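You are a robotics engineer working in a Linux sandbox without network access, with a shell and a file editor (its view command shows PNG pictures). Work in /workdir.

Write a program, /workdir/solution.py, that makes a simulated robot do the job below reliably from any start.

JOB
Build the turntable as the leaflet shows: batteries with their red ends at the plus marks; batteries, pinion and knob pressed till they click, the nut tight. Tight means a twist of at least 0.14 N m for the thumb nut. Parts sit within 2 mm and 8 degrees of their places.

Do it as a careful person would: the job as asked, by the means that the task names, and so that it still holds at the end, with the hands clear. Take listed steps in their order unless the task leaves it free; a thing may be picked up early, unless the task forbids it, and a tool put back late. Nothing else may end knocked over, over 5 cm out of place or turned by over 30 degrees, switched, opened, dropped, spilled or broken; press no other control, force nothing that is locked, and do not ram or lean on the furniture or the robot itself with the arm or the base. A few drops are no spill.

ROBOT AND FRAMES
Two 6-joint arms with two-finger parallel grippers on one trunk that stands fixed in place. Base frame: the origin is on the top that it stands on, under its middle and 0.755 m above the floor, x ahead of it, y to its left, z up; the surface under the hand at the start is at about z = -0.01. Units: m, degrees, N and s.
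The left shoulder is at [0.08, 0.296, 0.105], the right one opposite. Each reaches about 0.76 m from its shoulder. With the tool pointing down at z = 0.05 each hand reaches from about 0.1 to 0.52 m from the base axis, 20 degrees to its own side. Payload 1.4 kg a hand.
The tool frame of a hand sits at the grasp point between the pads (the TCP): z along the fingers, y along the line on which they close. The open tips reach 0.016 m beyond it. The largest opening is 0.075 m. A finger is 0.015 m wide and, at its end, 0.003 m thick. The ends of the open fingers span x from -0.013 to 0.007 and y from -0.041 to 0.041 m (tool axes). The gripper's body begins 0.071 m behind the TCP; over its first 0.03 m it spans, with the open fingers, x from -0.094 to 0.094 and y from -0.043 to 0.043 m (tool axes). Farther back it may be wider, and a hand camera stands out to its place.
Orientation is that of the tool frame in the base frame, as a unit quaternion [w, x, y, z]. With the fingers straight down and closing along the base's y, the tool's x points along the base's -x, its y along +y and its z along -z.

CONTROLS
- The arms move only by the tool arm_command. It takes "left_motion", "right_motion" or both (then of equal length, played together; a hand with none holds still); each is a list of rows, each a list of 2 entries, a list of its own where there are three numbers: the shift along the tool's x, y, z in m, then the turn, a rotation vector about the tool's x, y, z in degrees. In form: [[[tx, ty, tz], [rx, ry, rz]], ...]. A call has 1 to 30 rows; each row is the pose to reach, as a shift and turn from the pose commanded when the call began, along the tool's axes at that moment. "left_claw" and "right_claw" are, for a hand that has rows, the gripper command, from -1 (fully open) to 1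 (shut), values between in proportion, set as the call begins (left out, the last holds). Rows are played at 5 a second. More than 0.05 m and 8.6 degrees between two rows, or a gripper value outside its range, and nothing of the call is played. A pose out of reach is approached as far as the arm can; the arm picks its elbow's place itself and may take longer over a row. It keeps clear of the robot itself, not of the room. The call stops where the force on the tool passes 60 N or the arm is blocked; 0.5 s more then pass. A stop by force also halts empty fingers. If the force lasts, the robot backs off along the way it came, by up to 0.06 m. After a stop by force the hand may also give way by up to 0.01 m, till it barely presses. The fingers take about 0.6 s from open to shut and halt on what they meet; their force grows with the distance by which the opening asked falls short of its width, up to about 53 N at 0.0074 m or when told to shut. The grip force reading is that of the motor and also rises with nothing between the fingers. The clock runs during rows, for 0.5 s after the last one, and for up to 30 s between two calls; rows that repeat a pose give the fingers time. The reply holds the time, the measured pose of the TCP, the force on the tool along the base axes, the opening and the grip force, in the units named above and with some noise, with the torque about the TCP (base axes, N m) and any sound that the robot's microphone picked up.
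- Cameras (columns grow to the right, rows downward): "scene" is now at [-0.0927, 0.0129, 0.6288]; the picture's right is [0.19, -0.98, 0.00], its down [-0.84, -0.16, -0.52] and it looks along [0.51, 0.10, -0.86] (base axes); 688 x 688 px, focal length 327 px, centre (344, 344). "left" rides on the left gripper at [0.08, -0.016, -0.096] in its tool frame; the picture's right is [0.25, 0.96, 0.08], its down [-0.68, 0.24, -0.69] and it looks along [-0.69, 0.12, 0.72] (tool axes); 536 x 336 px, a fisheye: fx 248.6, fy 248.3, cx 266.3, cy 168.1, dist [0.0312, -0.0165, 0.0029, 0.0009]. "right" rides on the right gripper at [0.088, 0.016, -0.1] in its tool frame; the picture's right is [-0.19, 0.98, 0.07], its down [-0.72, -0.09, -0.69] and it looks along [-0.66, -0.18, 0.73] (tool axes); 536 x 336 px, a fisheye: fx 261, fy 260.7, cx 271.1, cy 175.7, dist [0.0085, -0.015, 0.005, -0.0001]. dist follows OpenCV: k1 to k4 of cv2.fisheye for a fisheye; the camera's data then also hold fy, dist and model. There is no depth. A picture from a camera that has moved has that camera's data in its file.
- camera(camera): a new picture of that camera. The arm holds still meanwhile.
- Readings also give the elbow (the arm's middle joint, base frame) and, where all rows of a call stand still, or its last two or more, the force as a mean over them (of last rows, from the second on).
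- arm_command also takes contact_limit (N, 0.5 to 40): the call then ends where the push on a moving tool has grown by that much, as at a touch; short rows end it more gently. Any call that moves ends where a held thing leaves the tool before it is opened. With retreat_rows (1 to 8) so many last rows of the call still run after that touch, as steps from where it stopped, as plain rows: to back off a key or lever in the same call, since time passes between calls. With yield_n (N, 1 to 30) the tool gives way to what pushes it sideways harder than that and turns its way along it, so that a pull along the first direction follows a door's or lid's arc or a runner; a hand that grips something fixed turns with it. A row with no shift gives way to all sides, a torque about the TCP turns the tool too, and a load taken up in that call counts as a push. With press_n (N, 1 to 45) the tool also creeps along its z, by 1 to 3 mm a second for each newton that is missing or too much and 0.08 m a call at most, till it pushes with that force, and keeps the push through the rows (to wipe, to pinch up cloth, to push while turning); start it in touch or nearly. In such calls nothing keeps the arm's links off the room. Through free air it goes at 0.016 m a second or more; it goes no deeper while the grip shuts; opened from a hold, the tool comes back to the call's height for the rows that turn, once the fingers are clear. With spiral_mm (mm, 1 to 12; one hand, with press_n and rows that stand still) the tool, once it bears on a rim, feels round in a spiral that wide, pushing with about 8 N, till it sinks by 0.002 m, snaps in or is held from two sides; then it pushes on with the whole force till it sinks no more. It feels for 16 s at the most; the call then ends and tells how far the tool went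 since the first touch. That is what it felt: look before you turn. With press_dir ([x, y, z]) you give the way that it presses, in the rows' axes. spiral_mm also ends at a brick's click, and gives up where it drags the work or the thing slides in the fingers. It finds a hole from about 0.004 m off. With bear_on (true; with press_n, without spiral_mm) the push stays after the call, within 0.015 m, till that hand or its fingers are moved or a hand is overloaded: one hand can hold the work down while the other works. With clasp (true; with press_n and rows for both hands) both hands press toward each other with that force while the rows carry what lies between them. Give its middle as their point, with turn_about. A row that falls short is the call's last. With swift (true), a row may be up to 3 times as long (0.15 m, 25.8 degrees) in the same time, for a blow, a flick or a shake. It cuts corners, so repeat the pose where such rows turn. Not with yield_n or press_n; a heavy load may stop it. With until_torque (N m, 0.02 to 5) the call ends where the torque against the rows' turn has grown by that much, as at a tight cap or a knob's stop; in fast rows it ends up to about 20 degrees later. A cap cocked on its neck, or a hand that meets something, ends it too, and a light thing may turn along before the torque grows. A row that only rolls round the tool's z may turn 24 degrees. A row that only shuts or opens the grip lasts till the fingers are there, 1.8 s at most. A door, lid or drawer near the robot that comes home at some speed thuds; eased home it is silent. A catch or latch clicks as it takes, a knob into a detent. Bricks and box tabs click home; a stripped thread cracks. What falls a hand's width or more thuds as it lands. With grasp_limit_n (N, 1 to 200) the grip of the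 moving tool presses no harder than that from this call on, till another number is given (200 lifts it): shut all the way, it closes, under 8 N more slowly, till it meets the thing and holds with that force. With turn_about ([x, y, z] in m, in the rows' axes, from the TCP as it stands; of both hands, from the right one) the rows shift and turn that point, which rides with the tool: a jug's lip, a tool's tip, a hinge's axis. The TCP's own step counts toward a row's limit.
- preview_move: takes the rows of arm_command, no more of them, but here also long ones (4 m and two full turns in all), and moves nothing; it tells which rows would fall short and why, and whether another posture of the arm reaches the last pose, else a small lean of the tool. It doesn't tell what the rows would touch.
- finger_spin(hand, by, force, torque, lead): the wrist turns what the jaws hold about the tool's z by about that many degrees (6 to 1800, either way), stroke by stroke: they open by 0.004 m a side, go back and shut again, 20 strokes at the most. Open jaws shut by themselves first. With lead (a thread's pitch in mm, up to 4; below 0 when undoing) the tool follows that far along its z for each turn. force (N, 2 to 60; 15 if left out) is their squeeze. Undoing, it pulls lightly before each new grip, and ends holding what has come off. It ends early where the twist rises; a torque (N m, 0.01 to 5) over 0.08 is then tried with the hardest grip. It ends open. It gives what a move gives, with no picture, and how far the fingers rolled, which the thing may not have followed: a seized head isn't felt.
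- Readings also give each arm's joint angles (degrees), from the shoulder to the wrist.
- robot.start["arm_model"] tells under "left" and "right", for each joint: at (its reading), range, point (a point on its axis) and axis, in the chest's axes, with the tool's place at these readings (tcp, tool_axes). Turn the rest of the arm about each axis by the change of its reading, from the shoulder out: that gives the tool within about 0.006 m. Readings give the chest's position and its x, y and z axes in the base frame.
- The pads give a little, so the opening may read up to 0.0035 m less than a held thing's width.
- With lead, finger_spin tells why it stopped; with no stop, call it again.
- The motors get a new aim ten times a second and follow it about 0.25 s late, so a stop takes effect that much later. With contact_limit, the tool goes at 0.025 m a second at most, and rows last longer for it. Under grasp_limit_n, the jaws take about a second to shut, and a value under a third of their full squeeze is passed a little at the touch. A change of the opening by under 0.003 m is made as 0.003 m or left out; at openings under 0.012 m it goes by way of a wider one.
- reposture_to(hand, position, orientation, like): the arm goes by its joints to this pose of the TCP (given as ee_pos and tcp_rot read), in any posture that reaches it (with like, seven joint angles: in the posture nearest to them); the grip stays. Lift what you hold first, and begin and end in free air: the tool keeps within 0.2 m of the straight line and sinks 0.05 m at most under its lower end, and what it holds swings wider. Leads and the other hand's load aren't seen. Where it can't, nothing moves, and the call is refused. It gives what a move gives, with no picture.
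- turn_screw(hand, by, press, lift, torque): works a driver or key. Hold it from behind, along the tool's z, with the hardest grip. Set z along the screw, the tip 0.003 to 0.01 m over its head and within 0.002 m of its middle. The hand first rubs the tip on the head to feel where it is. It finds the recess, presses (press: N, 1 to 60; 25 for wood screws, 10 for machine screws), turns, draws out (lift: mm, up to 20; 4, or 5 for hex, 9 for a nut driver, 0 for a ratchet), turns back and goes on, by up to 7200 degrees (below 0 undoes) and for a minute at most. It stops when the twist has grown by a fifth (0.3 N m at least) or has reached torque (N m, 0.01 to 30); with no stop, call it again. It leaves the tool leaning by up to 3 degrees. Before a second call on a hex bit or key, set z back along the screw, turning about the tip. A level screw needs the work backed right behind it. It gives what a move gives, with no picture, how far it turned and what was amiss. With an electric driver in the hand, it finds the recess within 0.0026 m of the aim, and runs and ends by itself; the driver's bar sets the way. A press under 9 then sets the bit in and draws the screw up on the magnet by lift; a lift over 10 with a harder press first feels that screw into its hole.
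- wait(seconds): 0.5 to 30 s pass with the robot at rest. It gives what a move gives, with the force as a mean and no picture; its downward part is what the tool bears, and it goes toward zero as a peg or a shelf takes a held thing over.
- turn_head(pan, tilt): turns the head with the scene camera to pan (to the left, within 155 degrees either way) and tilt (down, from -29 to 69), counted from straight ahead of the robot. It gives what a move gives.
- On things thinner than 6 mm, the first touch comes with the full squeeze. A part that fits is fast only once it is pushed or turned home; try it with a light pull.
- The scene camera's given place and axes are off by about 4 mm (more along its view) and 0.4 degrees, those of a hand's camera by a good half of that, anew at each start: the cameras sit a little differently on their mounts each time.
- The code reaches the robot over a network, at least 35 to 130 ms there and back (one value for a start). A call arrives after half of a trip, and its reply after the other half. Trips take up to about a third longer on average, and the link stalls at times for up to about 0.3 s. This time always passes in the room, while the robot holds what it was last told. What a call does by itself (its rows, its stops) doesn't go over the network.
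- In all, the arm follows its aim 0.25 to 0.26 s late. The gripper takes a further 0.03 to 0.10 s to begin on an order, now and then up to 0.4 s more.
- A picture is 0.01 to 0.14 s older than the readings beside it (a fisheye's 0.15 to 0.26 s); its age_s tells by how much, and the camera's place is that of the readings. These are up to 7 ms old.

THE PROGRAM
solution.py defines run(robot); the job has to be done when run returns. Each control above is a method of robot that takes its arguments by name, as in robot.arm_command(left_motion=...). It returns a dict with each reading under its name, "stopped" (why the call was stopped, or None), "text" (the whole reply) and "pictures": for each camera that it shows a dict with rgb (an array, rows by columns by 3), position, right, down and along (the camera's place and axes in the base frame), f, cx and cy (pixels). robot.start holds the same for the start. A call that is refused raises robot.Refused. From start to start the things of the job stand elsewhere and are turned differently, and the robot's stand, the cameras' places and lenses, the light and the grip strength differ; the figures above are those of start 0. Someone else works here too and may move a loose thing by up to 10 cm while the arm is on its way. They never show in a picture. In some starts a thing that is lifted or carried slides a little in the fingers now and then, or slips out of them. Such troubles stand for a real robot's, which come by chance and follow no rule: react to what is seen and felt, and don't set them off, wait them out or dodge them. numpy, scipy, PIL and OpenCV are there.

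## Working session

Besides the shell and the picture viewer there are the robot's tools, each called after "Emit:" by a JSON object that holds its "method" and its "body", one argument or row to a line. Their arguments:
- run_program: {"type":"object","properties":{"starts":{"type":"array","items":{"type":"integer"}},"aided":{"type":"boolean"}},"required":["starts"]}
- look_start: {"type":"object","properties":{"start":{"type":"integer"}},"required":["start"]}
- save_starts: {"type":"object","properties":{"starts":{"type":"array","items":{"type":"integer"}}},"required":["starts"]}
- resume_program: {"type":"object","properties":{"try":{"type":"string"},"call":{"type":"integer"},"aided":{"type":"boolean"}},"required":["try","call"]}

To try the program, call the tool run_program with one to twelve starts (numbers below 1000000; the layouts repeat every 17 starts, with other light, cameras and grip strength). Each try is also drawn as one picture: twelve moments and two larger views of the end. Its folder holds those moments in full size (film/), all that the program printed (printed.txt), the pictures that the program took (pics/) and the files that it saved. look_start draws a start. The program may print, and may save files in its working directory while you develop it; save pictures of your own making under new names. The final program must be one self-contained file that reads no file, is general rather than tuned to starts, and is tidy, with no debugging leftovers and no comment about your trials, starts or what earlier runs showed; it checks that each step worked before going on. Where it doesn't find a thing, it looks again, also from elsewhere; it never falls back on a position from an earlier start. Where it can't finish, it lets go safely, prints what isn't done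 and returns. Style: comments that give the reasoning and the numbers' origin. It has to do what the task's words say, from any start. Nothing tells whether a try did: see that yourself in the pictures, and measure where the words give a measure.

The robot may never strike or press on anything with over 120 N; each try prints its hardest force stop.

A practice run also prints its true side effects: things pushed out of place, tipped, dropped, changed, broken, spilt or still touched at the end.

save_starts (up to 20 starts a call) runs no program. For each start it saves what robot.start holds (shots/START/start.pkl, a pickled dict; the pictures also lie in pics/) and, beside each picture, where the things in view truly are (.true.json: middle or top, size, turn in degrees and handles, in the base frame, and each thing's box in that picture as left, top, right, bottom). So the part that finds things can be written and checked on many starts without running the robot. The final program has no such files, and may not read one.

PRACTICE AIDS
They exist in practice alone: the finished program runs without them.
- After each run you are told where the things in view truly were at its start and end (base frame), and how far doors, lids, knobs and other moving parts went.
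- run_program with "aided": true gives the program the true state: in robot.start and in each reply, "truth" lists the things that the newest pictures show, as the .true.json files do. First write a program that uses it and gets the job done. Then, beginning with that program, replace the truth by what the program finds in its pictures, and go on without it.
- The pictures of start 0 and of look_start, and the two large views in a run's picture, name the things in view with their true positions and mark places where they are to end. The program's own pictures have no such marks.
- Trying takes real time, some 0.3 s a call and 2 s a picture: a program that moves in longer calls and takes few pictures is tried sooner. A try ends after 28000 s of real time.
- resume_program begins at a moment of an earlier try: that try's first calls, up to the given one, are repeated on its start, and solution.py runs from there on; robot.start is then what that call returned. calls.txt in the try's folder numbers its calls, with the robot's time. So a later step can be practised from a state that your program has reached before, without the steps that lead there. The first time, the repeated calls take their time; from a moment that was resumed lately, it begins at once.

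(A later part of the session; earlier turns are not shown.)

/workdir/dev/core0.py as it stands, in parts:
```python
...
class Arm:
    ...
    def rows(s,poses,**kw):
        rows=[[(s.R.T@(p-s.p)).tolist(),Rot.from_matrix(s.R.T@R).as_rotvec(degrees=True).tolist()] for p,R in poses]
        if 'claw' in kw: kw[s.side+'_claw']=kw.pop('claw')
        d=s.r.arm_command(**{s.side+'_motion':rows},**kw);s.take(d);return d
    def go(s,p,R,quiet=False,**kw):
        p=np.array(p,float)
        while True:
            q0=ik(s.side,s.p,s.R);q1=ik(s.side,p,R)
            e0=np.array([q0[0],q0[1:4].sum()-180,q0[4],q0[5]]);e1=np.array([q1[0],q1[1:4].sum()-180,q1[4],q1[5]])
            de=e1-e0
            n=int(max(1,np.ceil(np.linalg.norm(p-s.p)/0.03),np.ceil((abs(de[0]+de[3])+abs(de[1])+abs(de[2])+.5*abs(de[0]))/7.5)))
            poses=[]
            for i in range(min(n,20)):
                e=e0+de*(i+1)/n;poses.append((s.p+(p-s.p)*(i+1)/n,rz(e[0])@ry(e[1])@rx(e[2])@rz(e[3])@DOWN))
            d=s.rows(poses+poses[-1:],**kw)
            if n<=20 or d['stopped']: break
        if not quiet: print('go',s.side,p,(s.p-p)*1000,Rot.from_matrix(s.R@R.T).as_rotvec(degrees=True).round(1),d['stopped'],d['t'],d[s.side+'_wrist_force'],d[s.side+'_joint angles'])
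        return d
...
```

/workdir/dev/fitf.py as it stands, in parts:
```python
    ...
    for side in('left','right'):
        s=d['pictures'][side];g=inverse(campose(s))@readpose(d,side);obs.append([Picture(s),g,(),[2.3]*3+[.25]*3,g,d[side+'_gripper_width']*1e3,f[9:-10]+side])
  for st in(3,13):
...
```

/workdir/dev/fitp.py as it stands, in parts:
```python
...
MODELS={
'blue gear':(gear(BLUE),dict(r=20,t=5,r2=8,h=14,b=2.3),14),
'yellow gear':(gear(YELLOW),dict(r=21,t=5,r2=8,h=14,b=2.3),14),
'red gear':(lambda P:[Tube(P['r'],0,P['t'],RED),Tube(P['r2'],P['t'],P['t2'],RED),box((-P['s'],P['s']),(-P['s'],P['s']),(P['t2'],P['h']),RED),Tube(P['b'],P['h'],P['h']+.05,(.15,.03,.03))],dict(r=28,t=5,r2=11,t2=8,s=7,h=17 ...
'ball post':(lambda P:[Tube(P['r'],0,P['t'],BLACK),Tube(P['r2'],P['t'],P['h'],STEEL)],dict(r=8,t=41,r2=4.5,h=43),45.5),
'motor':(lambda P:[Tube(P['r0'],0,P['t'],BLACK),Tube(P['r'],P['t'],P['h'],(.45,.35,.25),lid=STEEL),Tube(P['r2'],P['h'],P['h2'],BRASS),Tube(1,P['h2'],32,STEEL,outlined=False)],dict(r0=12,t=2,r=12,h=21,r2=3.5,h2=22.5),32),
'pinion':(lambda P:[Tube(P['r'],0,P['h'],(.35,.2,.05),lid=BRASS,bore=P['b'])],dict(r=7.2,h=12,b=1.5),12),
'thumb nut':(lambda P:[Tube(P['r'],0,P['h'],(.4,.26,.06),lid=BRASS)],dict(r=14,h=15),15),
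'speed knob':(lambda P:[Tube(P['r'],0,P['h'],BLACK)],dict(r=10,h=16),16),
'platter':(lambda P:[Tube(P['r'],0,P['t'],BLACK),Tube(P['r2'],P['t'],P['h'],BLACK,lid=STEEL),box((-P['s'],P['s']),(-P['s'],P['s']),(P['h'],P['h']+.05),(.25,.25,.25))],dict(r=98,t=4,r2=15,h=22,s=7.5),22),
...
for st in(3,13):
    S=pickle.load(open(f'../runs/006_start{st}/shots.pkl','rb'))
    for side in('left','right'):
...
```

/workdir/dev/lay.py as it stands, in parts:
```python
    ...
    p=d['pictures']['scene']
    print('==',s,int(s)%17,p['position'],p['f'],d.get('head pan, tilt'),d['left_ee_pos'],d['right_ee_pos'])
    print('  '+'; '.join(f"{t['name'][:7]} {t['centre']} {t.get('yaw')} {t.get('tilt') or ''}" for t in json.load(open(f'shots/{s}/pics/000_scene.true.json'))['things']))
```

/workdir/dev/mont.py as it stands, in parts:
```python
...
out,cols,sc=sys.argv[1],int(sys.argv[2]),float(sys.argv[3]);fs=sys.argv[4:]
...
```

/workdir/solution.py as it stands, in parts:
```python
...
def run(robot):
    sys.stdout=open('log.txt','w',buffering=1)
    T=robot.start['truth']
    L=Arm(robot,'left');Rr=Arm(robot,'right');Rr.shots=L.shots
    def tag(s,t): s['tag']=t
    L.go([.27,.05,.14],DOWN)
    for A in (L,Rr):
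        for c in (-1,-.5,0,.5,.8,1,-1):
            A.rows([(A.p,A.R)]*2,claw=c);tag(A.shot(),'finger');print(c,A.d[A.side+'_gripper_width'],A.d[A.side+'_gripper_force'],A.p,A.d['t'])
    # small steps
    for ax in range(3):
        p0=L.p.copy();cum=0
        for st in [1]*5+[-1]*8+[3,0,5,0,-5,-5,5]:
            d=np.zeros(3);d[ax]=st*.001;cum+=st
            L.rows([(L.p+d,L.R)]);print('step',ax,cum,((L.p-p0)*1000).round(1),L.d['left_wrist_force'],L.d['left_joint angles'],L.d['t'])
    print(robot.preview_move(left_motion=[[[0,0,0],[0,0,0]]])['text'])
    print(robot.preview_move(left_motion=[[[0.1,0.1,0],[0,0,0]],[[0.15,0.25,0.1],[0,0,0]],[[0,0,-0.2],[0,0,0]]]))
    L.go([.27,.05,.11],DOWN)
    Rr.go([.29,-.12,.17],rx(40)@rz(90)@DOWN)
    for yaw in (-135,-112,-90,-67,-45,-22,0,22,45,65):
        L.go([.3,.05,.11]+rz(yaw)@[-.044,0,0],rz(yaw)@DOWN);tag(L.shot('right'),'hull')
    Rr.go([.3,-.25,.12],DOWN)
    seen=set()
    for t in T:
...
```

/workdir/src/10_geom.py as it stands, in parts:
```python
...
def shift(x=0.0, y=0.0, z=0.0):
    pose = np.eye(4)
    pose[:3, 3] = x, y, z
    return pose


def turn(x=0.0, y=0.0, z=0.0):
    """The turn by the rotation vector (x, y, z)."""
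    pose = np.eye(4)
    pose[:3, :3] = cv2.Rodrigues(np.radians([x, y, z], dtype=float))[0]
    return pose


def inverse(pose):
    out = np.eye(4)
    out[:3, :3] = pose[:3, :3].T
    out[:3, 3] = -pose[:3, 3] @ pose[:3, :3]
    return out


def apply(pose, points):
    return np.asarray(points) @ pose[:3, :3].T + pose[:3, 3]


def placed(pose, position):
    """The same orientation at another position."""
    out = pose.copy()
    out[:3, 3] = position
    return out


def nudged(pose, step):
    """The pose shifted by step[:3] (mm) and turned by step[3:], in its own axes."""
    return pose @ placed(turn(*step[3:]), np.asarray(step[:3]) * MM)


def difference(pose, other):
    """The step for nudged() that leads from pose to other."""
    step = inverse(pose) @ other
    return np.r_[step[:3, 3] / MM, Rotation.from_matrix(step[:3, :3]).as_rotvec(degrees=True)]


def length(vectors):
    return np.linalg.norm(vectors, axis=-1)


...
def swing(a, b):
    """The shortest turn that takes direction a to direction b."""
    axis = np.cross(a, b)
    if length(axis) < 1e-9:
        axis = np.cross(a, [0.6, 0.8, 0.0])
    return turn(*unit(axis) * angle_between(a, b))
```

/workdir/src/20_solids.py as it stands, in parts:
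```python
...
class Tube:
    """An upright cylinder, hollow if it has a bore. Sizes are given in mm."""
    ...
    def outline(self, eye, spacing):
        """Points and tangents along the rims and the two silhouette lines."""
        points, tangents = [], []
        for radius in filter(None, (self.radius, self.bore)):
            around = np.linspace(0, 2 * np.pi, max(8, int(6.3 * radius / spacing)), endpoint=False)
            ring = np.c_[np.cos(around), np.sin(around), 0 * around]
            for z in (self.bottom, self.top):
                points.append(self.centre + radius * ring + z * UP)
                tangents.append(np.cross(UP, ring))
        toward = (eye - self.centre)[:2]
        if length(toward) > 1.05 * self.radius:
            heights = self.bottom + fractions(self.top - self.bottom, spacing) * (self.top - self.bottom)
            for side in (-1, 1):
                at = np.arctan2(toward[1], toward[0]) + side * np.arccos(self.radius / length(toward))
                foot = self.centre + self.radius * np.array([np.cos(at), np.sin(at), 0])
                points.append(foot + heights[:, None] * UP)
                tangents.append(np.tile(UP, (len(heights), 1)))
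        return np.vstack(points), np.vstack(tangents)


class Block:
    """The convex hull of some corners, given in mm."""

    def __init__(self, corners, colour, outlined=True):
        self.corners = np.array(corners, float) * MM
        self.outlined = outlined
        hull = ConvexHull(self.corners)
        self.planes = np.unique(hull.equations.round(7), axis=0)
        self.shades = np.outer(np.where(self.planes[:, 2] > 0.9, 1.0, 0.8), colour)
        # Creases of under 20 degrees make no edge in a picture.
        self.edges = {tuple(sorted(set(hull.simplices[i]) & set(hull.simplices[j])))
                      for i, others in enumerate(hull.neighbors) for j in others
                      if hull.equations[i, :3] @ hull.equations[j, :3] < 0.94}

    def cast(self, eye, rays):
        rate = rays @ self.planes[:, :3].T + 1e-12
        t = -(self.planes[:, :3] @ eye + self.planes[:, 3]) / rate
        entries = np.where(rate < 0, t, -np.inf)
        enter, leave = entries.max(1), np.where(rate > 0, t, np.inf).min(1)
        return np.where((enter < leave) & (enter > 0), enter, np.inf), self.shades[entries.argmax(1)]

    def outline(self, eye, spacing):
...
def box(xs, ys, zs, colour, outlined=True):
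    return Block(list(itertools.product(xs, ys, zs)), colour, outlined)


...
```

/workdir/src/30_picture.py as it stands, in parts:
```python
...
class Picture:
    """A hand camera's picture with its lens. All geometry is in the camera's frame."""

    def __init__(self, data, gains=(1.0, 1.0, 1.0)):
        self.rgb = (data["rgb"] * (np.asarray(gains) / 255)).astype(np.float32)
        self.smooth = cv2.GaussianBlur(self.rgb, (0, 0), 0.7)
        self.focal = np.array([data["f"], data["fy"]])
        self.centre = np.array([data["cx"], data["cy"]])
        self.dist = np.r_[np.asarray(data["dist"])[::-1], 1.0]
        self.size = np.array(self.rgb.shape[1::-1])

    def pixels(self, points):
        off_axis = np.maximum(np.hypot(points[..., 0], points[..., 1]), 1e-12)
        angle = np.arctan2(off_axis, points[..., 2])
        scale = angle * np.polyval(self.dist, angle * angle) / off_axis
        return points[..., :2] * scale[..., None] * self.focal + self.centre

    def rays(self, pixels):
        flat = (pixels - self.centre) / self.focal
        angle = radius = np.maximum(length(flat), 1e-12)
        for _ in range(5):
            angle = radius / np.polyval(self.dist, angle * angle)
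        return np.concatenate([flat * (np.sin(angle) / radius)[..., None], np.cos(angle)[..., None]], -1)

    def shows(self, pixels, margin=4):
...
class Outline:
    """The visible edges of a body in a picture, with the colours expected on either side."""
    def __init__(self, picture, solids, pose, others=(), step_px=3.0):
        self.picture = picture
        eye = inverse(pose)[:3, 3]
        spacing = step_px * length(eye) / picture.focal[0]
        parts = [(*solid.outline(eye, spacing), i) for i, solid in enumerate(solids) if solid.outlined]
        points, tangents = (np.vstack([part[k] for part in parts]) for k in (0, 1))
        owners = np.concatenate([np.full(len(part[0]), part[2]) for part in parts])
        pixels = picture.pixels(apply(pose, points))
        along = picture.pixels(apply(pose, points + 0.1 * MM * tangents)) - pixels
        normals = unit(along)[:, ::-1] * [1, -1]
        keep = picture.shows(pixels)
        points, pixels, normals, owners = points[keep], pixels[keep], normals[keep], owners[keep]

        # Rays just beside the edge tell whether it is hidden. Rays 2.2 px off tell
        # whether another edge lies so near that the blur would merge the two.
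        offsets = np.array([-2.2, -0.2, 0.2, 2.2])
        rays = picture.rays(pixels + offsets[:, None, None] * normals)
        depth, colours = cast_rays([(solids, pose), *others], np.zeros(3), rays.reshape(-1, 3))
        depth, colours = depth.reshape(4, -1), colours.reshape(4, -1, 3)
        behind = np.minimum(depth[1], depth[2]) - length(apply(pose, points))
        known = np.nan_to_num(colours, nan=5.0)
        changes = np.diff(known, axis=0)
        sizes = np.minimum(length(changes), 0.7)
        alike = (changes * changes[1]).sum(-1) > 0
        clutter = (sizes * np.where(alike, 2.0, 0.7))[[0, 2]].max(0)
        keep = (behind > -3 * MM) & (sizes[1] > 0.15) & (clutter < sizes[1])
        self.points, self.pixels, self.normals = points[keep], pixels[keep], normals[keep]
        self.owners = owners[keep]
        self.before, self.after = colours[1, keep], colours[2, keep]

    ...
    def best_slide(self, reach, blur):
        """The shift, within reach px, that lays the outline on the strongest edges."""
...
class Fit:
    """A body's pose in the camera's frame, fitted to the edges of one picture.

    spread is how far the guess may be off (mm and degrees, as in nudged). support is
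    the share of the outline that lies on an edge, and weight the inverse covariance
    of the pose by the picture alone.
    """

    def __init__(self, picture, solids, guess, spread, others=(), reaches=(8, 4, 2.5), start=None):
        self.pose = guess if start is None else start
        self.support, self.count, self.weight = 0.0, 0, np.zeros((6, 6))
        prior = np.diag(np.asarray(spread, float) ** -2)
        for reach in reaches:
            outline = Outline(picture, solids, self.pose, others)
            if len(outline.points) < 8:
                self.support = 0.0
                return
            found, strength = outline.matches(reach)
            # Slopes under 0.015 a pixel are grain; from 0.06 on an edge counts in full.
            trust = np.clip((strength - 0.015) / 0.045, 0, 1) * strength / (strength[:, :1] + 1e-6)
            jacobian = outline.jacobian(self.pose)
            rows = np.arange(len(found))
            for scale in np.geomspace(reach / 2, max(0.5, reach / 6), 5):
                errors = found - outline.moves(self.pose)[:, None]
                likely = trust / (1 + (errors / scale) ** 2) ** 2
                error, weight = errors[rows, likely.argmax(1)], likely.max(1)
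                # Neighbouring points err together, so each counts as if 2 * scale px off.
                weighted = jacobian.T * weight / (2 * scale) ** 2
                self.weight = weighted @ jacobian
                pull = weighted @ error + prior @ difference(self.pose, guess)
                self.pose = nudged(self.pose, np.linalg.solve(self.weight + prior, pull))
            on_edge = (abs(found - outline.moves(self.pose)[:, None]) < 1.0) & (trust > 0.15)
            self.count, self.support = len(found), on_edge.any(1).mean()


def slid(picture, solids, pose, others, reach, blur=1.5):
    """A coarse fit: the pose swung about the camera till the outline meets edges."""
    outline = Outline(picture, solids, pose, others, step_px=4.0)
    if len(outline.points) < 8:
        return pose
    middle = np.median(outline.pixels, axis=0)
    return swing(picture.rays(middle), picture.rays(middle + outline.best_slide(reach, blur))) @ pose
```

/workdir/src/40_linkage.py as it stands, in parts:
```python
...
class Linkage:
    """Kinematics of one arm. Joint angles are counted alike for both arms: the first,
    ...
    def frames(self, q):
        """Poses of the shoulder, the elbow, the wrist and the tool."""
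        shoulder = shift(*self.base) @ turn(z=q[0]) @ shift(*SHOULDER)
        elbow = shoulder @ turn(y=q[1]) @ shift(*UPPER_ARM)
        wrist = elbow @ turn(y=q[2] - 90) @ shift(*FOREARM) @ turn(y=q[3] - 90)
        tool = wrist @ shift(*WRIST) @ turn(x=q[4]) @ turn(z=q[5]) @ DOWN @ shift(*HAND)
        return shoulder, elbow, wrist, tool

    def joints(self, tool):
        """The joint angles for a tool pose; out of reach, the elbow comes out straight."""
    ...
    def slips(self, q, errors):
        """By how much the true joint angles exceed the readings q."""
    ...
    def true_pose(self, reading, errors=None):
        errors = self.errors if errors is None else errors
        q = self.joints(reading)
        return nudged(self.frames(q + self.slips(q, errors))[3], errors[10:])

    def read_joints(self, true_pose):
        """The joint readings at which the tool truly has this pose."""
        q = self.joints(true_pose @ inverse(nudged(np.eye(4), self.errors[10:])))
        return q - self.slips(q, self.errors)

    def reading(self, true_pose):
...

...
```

View /tmp/a.png

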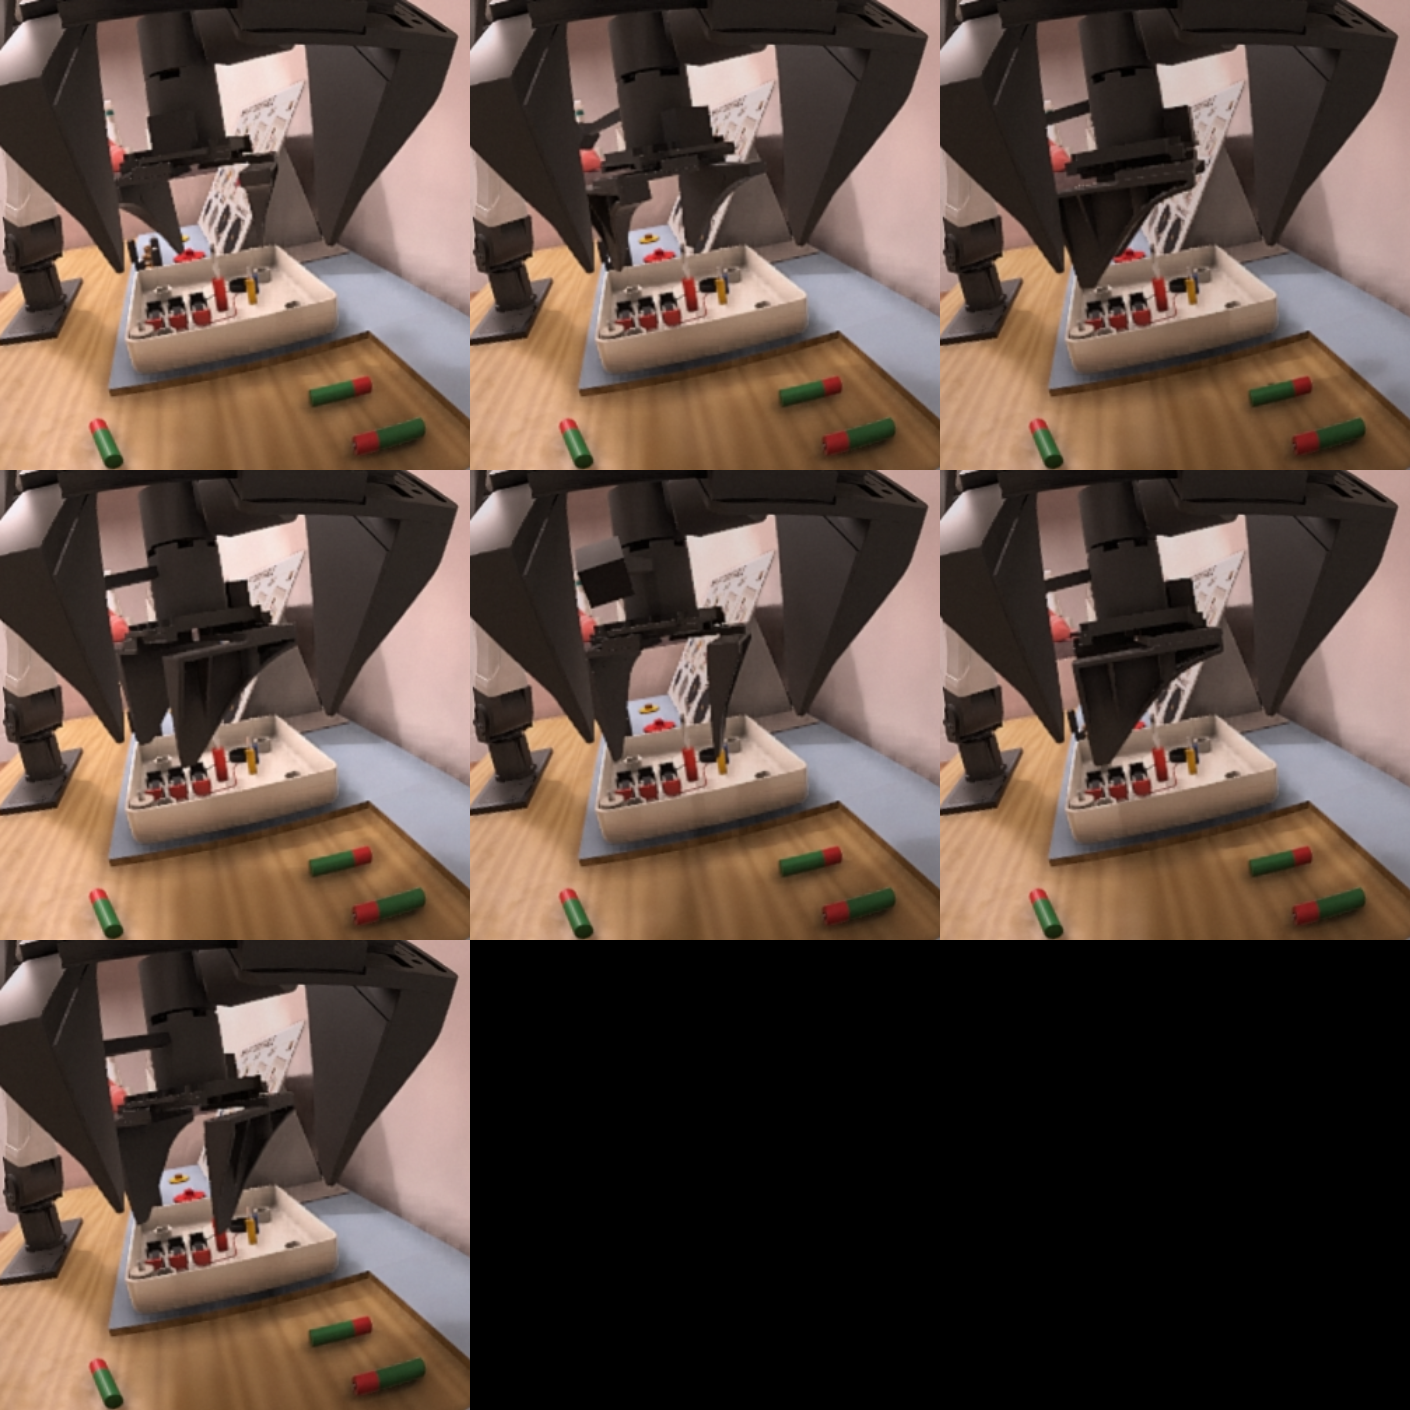

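```bash
cd /workdir && mkdir -p dev/old_src && cp src/*.py dev/old_src/ && python - <<'E'
import re
p='src/20_solids.py';s=open(p).read()
s=s.replace('''        return np.vstack(points), np.vstack(tangents)


class Block:''','''        return np.vstack(points), np.vstack(tangents)

    def skin(self, spacing):
        """Points all over the wall and the two ends."""
        rings = [(self.radius, z) for z in steps(self.bottom, self.top, spacing)]
        rings += [(r, z) for r in steps(self.bore, self.radius, spacing)[:-1] for z in (self.bottom, self.top)]
        return np.vstack([self.centre + r * circle(6.3 * r / spacing) + z * UP for r, z in rings])


class Block:''')
s=s.replace('''            around = np.linspace(0, 2 * np.pi, max(8, int(6.3 * radius / spacing)), endpoint=False)
            ring = np.c_[np.cos(around), np.sin(around), 0 * around]
''','''            ring = circle(6.3 * radius / spacing)
''')
s=s.replace('''        return np.vstack(points), np.vstack(tangents)


def fractions''','''        return np.vstack(points), np.vstack(tangents)

    def distance(self, points):
        """How far points lie outside (below 0 inside); too small rather than too large."""
        return (points @ self.planes[:, :3].T + self.planes[:, 3]).max(-1)

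    def skin(self, spacing):
        """Points all over the bounding box."""
        ticks = [steps(low, high, spacing) for low, high in zip(self.corners.min(0), self.corners.max(0))]
        points = np.array(list(itertools.product(*ticks)))
        return points[self.distance(points) > -1e-5]


def circle(count):
    around = np.linspace(0, 2 * np.pi, max(8, int(count)), endpoint=False)
    return np.c_[np.cos(around), np.sin(around), 0 * around]


def steps(low, high, spacing):
    return np.linspace(low, high, int(np.ceil((high - low) / spacing)) + 1)


def fractions''')
open(p,'w').write(s)

p='src/30_picture.py';s=open(p).read()
s=s.replace('''with its lens. All geometry is in the camera's frame."""

    def __init__(self, data, gains=(1.0, 1.0, 1.0)):
''','''with its lens and the camera's pose."""

    def __init__(self, data, pose, gains=(1.0, 1.0, 1.0)):
        self.pose, self.eye = pose, pose[:3, 3]
''')
s=s.replace('''    def pixels(self, points):
''','''    def pixels(self, points):
        points = (points - self.eye) @ self.pose[:3, :3]
''')
s=s.replace('''        return np.concatenate([flat * (np.sin(angle) / radius)[..., None], np.cos(angle)[..., None]], -1)
''','''        rays = np.concatenate([flat * (np.sin(angle) / radius)[..., None], np.cos(angle)[..., None]], -1)
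        return rays @ self.pose[:3, :3].T
''')
s=s.replace("eye = inverse(pose)[:3, 3]","eye = apply(inverse(pose), picture.eye)")
s=s.replace("np.zeros(3), rays.reshape","picture.eye, rays.reshape")
s=s.replace("- length(apply(pose, points))","- length(apply(pose, points) - picture.eye)")
s=s.replace('''pose in the camera's frame, fitted to the edges of one picture.

    spread is how far the guess may be off (mm and degrees, as in nudged). support is
    the share of the outline that lies on an edge, and weight the inverse covariance
    of the pose by the picture alone.''','''pose, fitted to the edges of one picture.

    doubt is the covariance of the guess (mm and degrees, as in nudged). support is
    the share of the outline that lies on an edge, and weight the inverse covariance
    of the pose by the picture alone.''')
s=s.replace("guess, spread, others","guess, doubt, others").replace("prior = np.diag(np.asarray(spread, float) ** -2)","prior = np.linalg.inv(doubt)")
s=s.replace('''    return swing(picture.rays(middle), picture.rays(middle + outline.best_slide(reach, blur))) @ pose
''','''    before, after = picture.rays(middle), picture.rays(middle + outline.best_slide(reach, blur))
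    return about(picture.eye, swing(before, after)) @ pose
''')
open(p,'w').write(s)

p='src/10_geom.py';s=open(p).read()
s=s.replace('''def nudged(''','''def about(point, rotation):
    """The rotation, made about a point instead of the origin."""
    return placed(rotation, point - apply(rotation, point))


def nudged(''')
s+='''

def spread(xy, z, tilt, spin, pose=np.eye(4)):
    """The covariance of a step of this pose, from standard deviations along the outer axes."""
    axes = np.kron(np.eye(2), pose[:3, :3])
    return axes.T @ np.diag(np.square([xy, xy, z, tilt, tilt, spin])) @ axes
'''
open(p,'w').write(s)

p='src/40_linkage.py';s=open(p).read()
s=s.replace("        return q - self.slips(q, self.errors)\n","        return q - self.slips(q - self.slips(q, self.errors), self.errors)\n")
open(p,'w').write(s)
E
cat > src/25_models.py <<'E'


# ----------------------------------------------------------------------------
# The kit and the hand. Sizes (mm) and colours are measured from close-up pictures.
# ----------------------------------------------------------------------------

WHITE, STEEL, BLACK = (0.8, 0.8, 0.8), (0.6, 0.6, 0.6), (0.15, 0.15, 0.16)
RED, YELLOW, BLUE = (0.72, 0.17, 0.12), (0.75, 0.58, 0.08), (0.15, 0.3, 0.68)
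GREEN, BRASS, DARK_BRASS = (0.12, 0.38, 0.2), (0.55, 0.36, 0.08), (0.38, 0.23, 0.06)

# The housing's frame lies on its underside, below the spindle; the knob is at -x, -y.
FLOOR = 8
BAYS = (-26, -52, -78)
SOCKETS = ((66, 62), (66, -62), (-66, -62), (-66, 62))
MOTOR_AT, BLUE_AT, YELLOW_AT, KNOB_AT = (32.6, 50.6), (46.1, 27.2), (36.2, -0.1), (-84.1, -89.1)


def housing_solids(plus_sides=()):
    """The empty housing. plus_sides tells for each bay on which side in y its plus mark is."""
    solids = [box((-95, 95), (-100, 100), (0, FLOOR), WHITE, outlined=False),
              Tube(14.9, FLOOR, 16.5, BLACK, MOTOR_AT, bore=12.45),
              Tube(4.7, FLOOR, 30.3, BLUE, BLUE_AT), Tube(2, 30.3, 44.5, STEEL, BLUE_AT, outlined=False),
              Tube(4.7, FLOOR, 37, YELLOW, YELLOW_AT), Tube(2, 37, 51.5, STEEL, YELLOW_AT, outlined=False),
              Tube(6.65, FLOOR, 46.4, RED), Tube(3, 46.4, 86, STEEL, outlined=False),
              Tube(11.1, FLOOR, 43.7, WHITE, KNOB_AT), Tube(3, 43.7, 53, STEEL, KNOB_AT, outlined=False)]
    solids += [Tube(11, FLOOR, 23.2, WHITE, at, bore=8.65) for at in SOCKETS]
    for side in (-1, 1):
        solids += [box((97.1 * side, 100 * side), (-95, 95), (5, 41.5), WHITE),
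                   box((-90, 90), (102.1 * side, 105 * side), (5, 41.5), WHITE)]
    for x, plus in itertools.zip_longest(BAYS, plus_sides):
        solids.append(box((x - 5, x + 5), (-26, 26), (FLOOR, 10.9), BLACK))
        for side in (-1, 1):
            solids.append(box((x - 8.6, x + 8.6), (26.1 * side, 29.3 * side), (FLOOR, 23.1),
                              RED if side == plus else BLACK))
            solids += [box((x + 7.9 * jaw, x + 10.5 * jaw), (14.3 * side, 19.8 * side), (FLOOR, 18.8), BLACK)
                       for jaw in (-1, 1)]
    return solids


def finger_solids(width):
    """The fingers at this opening (mm) and their rail, in the tool frame."""
    solids = [box((-94, 7), (-48, 48), (-100, -60), BLACK, outlined=False)]
    for side in (-1, 1):
        tip, middle, root, back = (
            [(x, side * (width / 2 + y), z) for x in (x_min, 7.3) for y in (inner, outer)]
            for z, x_min, inner, outer in ((14.5, -5.1, -0.2, 2.5), (-12.1, -28.2, 0.6, 7.25),
                                           (-48, -60.5, 3, 22.1), (-60, -94, 0, 25)))
        solids += [Block(tip + middle, BLACK), Block(middle + root, BLACK),
                   Block(root + back, BLACK, outlined=False)]
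    return solids


class Kind:
    """A kind of part. Its frame lies in its underside, with z along its axis.

    It is gripped where it is this wide, with the fingertips at most `depth` below its top.
    """

    def __init__(self, name, solids, width, top, depth, square=False):
        self.name, self.solids, self.square = name, solids, square
        self.width, self.top, self.depth = width, top, depth
        self.skin = np.vstack([solid.skin(4 * MM) for solid in solids])
        self.radius, self.height = length(self.skin[:, :2]).max(), self.skin[:, 2].max()


BATTERY = Kind("battery", [Tube(6.9, 0, 34.2, GREEN), Tube(6.9, 34.2, 48.8, RED)], 14, 50, 25)
MOTOR = Kind("motor", [Tube(12, 0, 20.7, (0.45, 0.35, 0.25), lid=STEEL), Tube(3.9, 20.7, 22.3, BRASS),
                       Tube(1, 22.3, 32, STEEL, outlined=False)], 24, 20.7, 9.5)
PINION = Kind("pinion", [Tube(7.5, 0, 11.6, DARK_BRASS, bore=1.5, lid=BRASS)], 13, 12, 9)
BLUE_GEAR = Kind("blue gear", [Tube(20.4, 0, 4, BLUE), Tube(8, 4, 14, BLUE, bore=2)], 16, 14, 8)
YELLOW_GEAR = Kind("yellow gear", [Tube(21.8, 0, 4, YELLOW), Tube(8, 4, 14, YELLOW, bore=2)], 16, 14, 8)
RED_GEAR = Kind("red gear", [Tube(28.9, 0, 3.5, RED), Tube(11, 3.5, 8, RED), box((-7, 7), (-7, 7), (8, 17.5), RED),
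                             Tube(3, 17.5, 17.55, (0.15, 0.03, 0.03))], 14, 17.5, 7.5, square=True)
POST = Kind("ball post", [Tube(7.85, 0, 39.7, BLACK), Tube(4.25, 39.7, 44, STEEL)], 16, 39.7, 16)
PLATTER = Kind("platter", [Tube(97.6, 0, 4.8, BLACK), Tube(16.1, 4.8, 22, BLACK, lid=STEEL),
                           box((-7.25, 7.25), (-7.25, 7.25), (22, 22.05), (0.25, 0.25, 0.25))],
               32, 22, 14, square=True)
KNOB = Kind("speed knob", [Tube(10.35, 0, 13.1, BLACK)], 20, 16, 11)
NUT = Kind("thumb nut", [Tube(14.4, 0, 13.2, DARK_BRASS, lid=BRASS)], 28, 15, 10)
E
cat > src/50_room.py <<'E'


# ----------------------------------------------------------------------------
# What is known of the room, and how much space a hand has in it.
# ----------------------------------------------------------------------------

class Trouble(Exception):
    """A step didn't work."""


class Part:
    """A part that has been seen. doubt is the covariance of its pose."""

    def __init__(self, kind, pose, doubt):
        self.kind, self.pose, self.doubt = kind, pose, doubt
        self.seat = None  # its pose in the housing's frame, once it is built in

    @property
    def middle(self):
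        return apply(self.pose, UP * self.kind.height / 2)


@functools.cache
def hand_shell(width):
    """The hand's blocks at this opening, each with the gap (m) that it should keep."""
    rail, *fingers = finger_solids(width)
    camera = Block([(x, y, z) for y in (-42, 42) for x, z in
                    ((97, -83), (113, -100), (85, -130), (-10, -130), (-10, -105))], BLACK)
    wrist = box((-80, -8), (-36, 36), (-230, -100), BLACK)
    # The farther from the fingertips, the less exactly the hand is steered.
    return [*zip(fingers, np.array([0, 1, 3] * 2) * MM), (rail, 4 * MM), (camera, 4 * MM), (wrist, 8 * MM)]


class Room:
    def __init__(self):
        self.housing = None
        self.solids = housing_solids()
        self.housing_skin = np.vstack([solid.skin(4 * MM) for solid in self.solids])
        self.parts = []
        self.fixtures = np.zeros((0, 3))  # points on whatever else stands on the table

    def place_housing(self, pose):
        self.housing = pose
        for part in self.parts:
            if part.seat is not None:
                part.pose = pose @ part.seat

    def bodies(self, without=None):
        return [(part.kind.solids, part.pose) for part in self.parts if part is not without]

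    def points(self, without=None):
        skins = [apply(part.pose, part.kind.skin) for part in self.parts if part is not without]
        if self.housing is not None:
            skins.append(apply(self.housing, self.housing_skin))
        return np.vstack([self.fixtures, *skins])


def clearance(tool, width, points, enough=0.02):
    """The hand's least gap to the points, beyond what each of its blocks should keep."""
    local = apply(inverse(tool), points)
    local = local[(local[:, 2] < 0.016 + enough) & (abs(local[:, 1]) < 0.065 + enough)
                  & (abs(local[:, 0]) < 0.115 + enough)]
    if not len(local):
        return enough
    return min(enough, *(block.distance(local).min() - gap for block, gap in hand_shell(round(width))))
E
cat > src/60_arm.py <<'E'


# ----------------------------------------------------------------------------
# One arm with its camera.
# ----------------------------------------------------------------------------

OPEN = 75  # mm


def read_pose(reply, side):
    pose = shift(*reply[side + "_ee_pos"])
    pose[:3, :3] = Rotation.from_quat(np.roll(reply[side + "_tcp_rot"], -1)).as_matrix()
    return pose


def camera_pose(data):
    pose = shift(*data["position"])
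    pose[:3, :3] = Rotation.from_matrix(np.c_[data["right"], data["down"], data["along"]]).as_matrix()
    return pose


class Arm:
    def __init__(self, robot, side, room):
        self.robot, self.side, self.room = robot, side, room
        self.links = Linkage(side)
        self.gains = np.ones(3)
        self.held = self.grip = None  # the part in the fingers, and its pose in the tool frame
        self.note(robot.start)
        self.data = robot.start["pictures"].get(side) or robot.camera(camera=side)["pictures"][side]
        self.given_mount = self.mount = inverse(self.reading) @ camera_pose(self.data)

    def note(self, reply):
        self.reply = reply
        self.reading = read_pose(reply, self.side)
        self.width = reply[self.side + "_gripper_width"] / MM
        self.force = np.array(reply[self.side + "_wrist_force"])
        if self.held:
            self.held.pose = self.pose @ self.grip
        return reply

    @property
    def pose(self):
        """Where the tool truly is, as well as that is known."""
        return self.links.true_pose(self.reading)

    @property
    def hand(self):
        return finger_solids(self.width), self.pose

    def look(self):
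        self.data = self.robot.camera(camera=self.side)["pictures"][self.side]
        self.reading = camera_pose(self.data) @ inverse(self.given_mount)
        return Picture(self.data, self.pose @ self.mount, self.gains)

    def play(self, poses, width=None, **options):
        """One arm_command. Its rows count from the last command, not from where the soft
        joints have come to rest, so rows taken from the reading also cancel the sag."""
        moves = [difference(self.reading, self.links.reading(pose)).round(2) for pose in poses]
        options[self.side + "_motion"] = [[(move[:3] * MM).tolist(), move[3:].tolist()] for move in moves]
        if width is not None:
            options[self.side + "_claw"] = float(np.clip(1 - 2 * width / OPEN, -1, 1))
        return self.note(self.robot.arm_command(**options))

    def follow(self, poses, **options):
        for first in range(0, len(poses), 30):
            reply = self.play(poses[first:first + 30], **options)
            if reply["stopped"]:
                break
        return reply

    def slide(self, target, step=0.02, **options):
        """A straight move in rows of at most this length and 6 degrees."""
        start = self.pose
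        move = difference(start, target)
        count = int(max(length(move[:3]) * MM / step, length(move[3:]) / 6)) + 1
        return self.follow([nudged(start, move * k / count) for k in range(1, count + 1)] + [target], **options)

    def settle(self, target, within=0.5, tries=8):
        """Repeats a move till friction leaves the tool this near (mm) to its target."""
        for _ in range(tries):
            error = difference(self.pose, target)
            if length(error * [1, 1, 0.6, 0.5, 0.5, 0.3]) < within:
                break
            self.slide(target)

    def open(self, width):
        return self.play([self.pose] * 2, width)

    def swing_through(self, stops):
        """Poses along straight lines in joint space, close enough to be rows."""
        poses = []
        for a, b in zip(stops, stops[1:]):
            qa, qb = self.links.joints(a), self.links.joints(b)
            fine = [self.links.frames(q)[3] for q in np.linspace(qa, qb, 5)]
            moves = np.array([difference(p, q) for p, q in zip(fine, fine[1:])])
            count = int(4 * max(length(moves[:, :3]).max() / 35, length(moves[:, 3:]).max() / 8)) + 1
            poses += [self.links.frames(q)[3] for q in np.linspace(qa, qb, count + 1)[1:]]
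        return poses

    def travel(self, target, **options):
        start = self.pose
        high = [placed(p, [*p[:2, 3], max(p[2, 3], 0.14)]) for p in (start, target)]
        self.follow(self.swing_through([start, *high, target]) + [target], **options)
E
cat > dev/hook.py <<'E'
# dev harness: logging, call counting, checkpoints
import sys,pickle,time,os
np.set_printoptions(precision=2,suppress=True,linewidth=220)
_KNOWN=('t:','left_','right_','chest','left joints','right joints','head pan')
class Spy:
    def __init__(s,robot,n=0):
        s.r=robot;s.start=robot.start;s.Refused=robot.Refused;s.n=n;s.truth=robot.start.get('truth');s.log=open('log.txt','w',buffering=1);s.t=0;s.last=robot.start;s.shots=open('shots.pk','wb')
    def __getattr__(s,name):
        f=getattr(s.r,name)
        def call(**kw):
            d=f(**kw);s.n+=1
            if name=='camera':
                s.truth=d.get('truth');p=dict(d['pictures'][kw['camera']]);p.update(cam=kw['camera'],n=s.n,truth=s.truth,read={k:v for k,v in s.last.items() if k not in('pictures','truth','text')});pickle.dump(p,s.shots);s.shots.flush()
                print(f'  #{s.n} camera {kw["camera"]}',file=s.log);return d
            if name=='preview_move': print(f'  #{s.n} preview',d['text'].replace('\n',' | ')[:300],file=s.log);return d
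            s.last=d;s.t=d['t']
            side=kw.get('hand') or ('right' if 'right_motion' in kw else 'left');rows=kw.get(side+'_motion')
            o={k.replace(side+'_',''):(round(v,2) if isinstance(v,float) else np.round(v,2).tolist() if isinstance(v,list) else v) for k,v in kw.items() if 'motion' not in k}
            extra=' | '.join(l for l in d['text'].split('\n') if l and not l.startswith(_KNOWN) and not l.startswith('truth'))
            print(f'  #{s.n} t{d["t"]} {side[0]} {name if not rows else len(rows)}',np.round(np.array(rows[-1][0])*1e3,1) if rows else '',o or '','->',np.array(d[side+'_ee_pos'])*1e3,'F',d[side+'_wrist_force'],'w',round(d[side+'_gripper_width']*1e3,1),d[side+'_gripper_force'],d['stopped'] or '',extra[:400],file=s.log)
            return d
        return call
def log(*a): print(*a,file=SPY.log)
def true_pose_of(t,kind):
    if kind is BATTERY: return shift(*t['centre'])@turn(z=t['yaw'])@turn(y=90)@shift(z=-.025)
    h={'motor':32,'pinion':12,'blue gear':14,'yellow gear':14,'red gear':17.5,'ball post':45.5,'platter':22,'speed knob':16,'thumb nut':15}[kind.name]
    return shift(*t['centre'])@turn(z=t['yaw'])@shift(z=-h/2e3)
def overlay(name,pic,bodies,others=(),centre=None,half=70,size=560):
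    pts=[Outline(pic,b[0],b[1],[*others,*[c for c in bodies if c is not b]]).pixels for b in bodies]
    c=pic.pixels(np.array(centre));k=size/(2*half);M=np.array([[k,0,size/2-k*c[0]],[0,k,size/2-k*c[1]]])
    im=np.clip(cv2.warpAffine(pic.rgb,M,(size,size),flags=cv2.INTER_CUBIC)*255,0,255).astype(np.uint8)
    for px,col in zip(pts,[(0,255,0),(255,0,255),(0,255,255),(255,255,0)]*9):
        for p in px: cv2.circle(im,tuple(((p*k+M[:,2])*16).astype(int).tolist()),12,col,-1,cv2.LINE_AA,4)
    im=np.ascontiguousarray(im[::-1,::-1]);cv2.putText(im,f'{SPY.n} {name}',(3,14),0,.5,(255,255,0),1)
    cv2.imwrite(f'o{SPY.n:04d}_{name.replace(" ","_")}.jpg',im[...,::-1])
def checkpoint(tag,state):
    for a in state['arms']: a.robot=None
    pickle.dump(state,open(f'ck{SPY.n}.pkl','wb'))
    for a in state['arms']: a.robot=SPY
    log('CHECKPOINT',tag,SPY.n)
E
cat > dev/lib.py <<'E'
# dev access to the sources as one namespace
import glob,os,sys,pickle,time,json
os.environ.setdefault('OPENBLAS_NUM_THREADS','1')
for _f in sorted(glob.glob('/workdir/src/*.py'))+['/workdir/dev/hook.py']: exec(compile(open(_f).read(),_f,'exec'))
campose=camera_pose;readpose=read_pose
def spy(robot,n=0):
    global SPY
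    SPY=Spy(robot,n);return SPY
def shots(f):
    f=open(f,'rb');out=[]
    while True:
        try: out.append(pickle.load(f))
        except Exception: return out
def save(f,rgb):
    if rgb.dtype!=np.uint8: rgb=np.clip(rgb*255,0,255).astype(np.uint8)
    cv2.imwrite(f,rgb[...,::-1] if rgb.ndim==3 else rgb)
def draw(pic,items,size=420,pad=14,box=None,text=None,both=False):
    """items: list of pixel arrays"""
    allp=np.vstack(items) if box is None else np.array(box,float)
    if not len(allp): allp=np.array([[0,0],[536,336]])
    c=(allp.min(0)+allp.max(0))/2;h=(allp.max(0)-allp.min(0)).max()/2+pad;k=size/(2*h)
    M=np.array([[k,0,size/2-k*c[0]],[0,k,size/2-k*c[1]]])
    im=np.clip(cv2.warpAffine(pic.rgb,M,(size,size),flags=cv2.INTER_CUBIC)*255,0,255).astype(np.uint8);raw=im.copy()
    for px,col in zip(items,[(0,255,0),(255,0,255),(0,255,255),(255,255,0)]*9):
        for p in px: cv2.circle(im,tuple(((p*k+M[:,2])*16).astype(int).tolist()),12,col,-1,cv2.LINE_AA,4)
    if text: cv2.putText(im,text,(3,14),0,.45,(255,255,0),1)
    return np.hstack([raw,im]) if both else im
def tile(ims,cols):
    ims=list(ims)
    while len(ims)%cols: ims.append(np.zeros_like(ims[0]))
    return np.vstack([np.hstack(ims[k:k+cols]) for k in range(0,len(ims),cols)])
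E
cat dev/mont.py; grep -E "^go" runs/005_start3/log.txt runs/005_start3/printed.txt 2>/dev/null | head -3 | cut -c1-200; ls runs/005_start3 | head
```

```text
import sys,cv2,numpy as np,os
# usage: mont.py out cols scale files...
out,cols,sc=sys.argv[1],int(sys.argv[2]),float(sys.argv[3]);fs=sys.argv[4:]
ims=[]
for f in fs:
    i=cv2.imread(f);i=cv2.resize(i,None,fx=sc,fy=sc,interpolation=cv2.INTER_CUBIC if sc>1 else cv2.INTER_AREA)
    cv2.putText(i,os.path.basename(f)[:-4],(3,14),0,0.5,(0,255,255),1);ims.append(i)
h=max(i.shape[0] for i in ims);w=max(i.shape[1] for i in ims)
ims=[cv2.copyMakeBorder(i,0,h-i.shape[0],0,w-i.shape[1],0) for i in ims]
while len(ims)%cols: ims.append(np.zeros_like(ims[0]))
cv2.imwrite(out,np.vstack([np.hstack(ims[k:k+cols]) for k in range(0,len(ims),cols)]))
runs/005_start3/printed.txt:go left [0.3004 0.1709 0.155 ] [ 0.9974 -0.     -1.9912] [0.2 0.1 0.5] None 4.8 [0.8, 0.3, -0.5] [36.6, 0.7, 0.0, 97.4, 83.0, 88.8, -91.3]
runs/005_start3/printed.txt:go left [0.3081 0.1345 0.1336] [-1.1055 -0.4057  1.7541] [-0.2  0.3  0.1] None 7.0 [1.2, 0.1, 1.1] [41.7, -12.6, 0.0, 116.3, 59.8, 89.4, -106.2]
runs/005_start3/printed.txt:go left [0.3387 0.2581 0.142 ] [ 0.3292 -1.2448  0.125 ] [ 0.  -0.4 -1.3] None 9.6 [-0.1, 0.0, 0.3] [19.6, -8.1, 0.0, 109.7, 68.6, 93.1, -93.0]
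calls.txt
film
film.png
pairs.pkl
pics
poses.pkl
printed.txt
shots.pkl
solution.py
```

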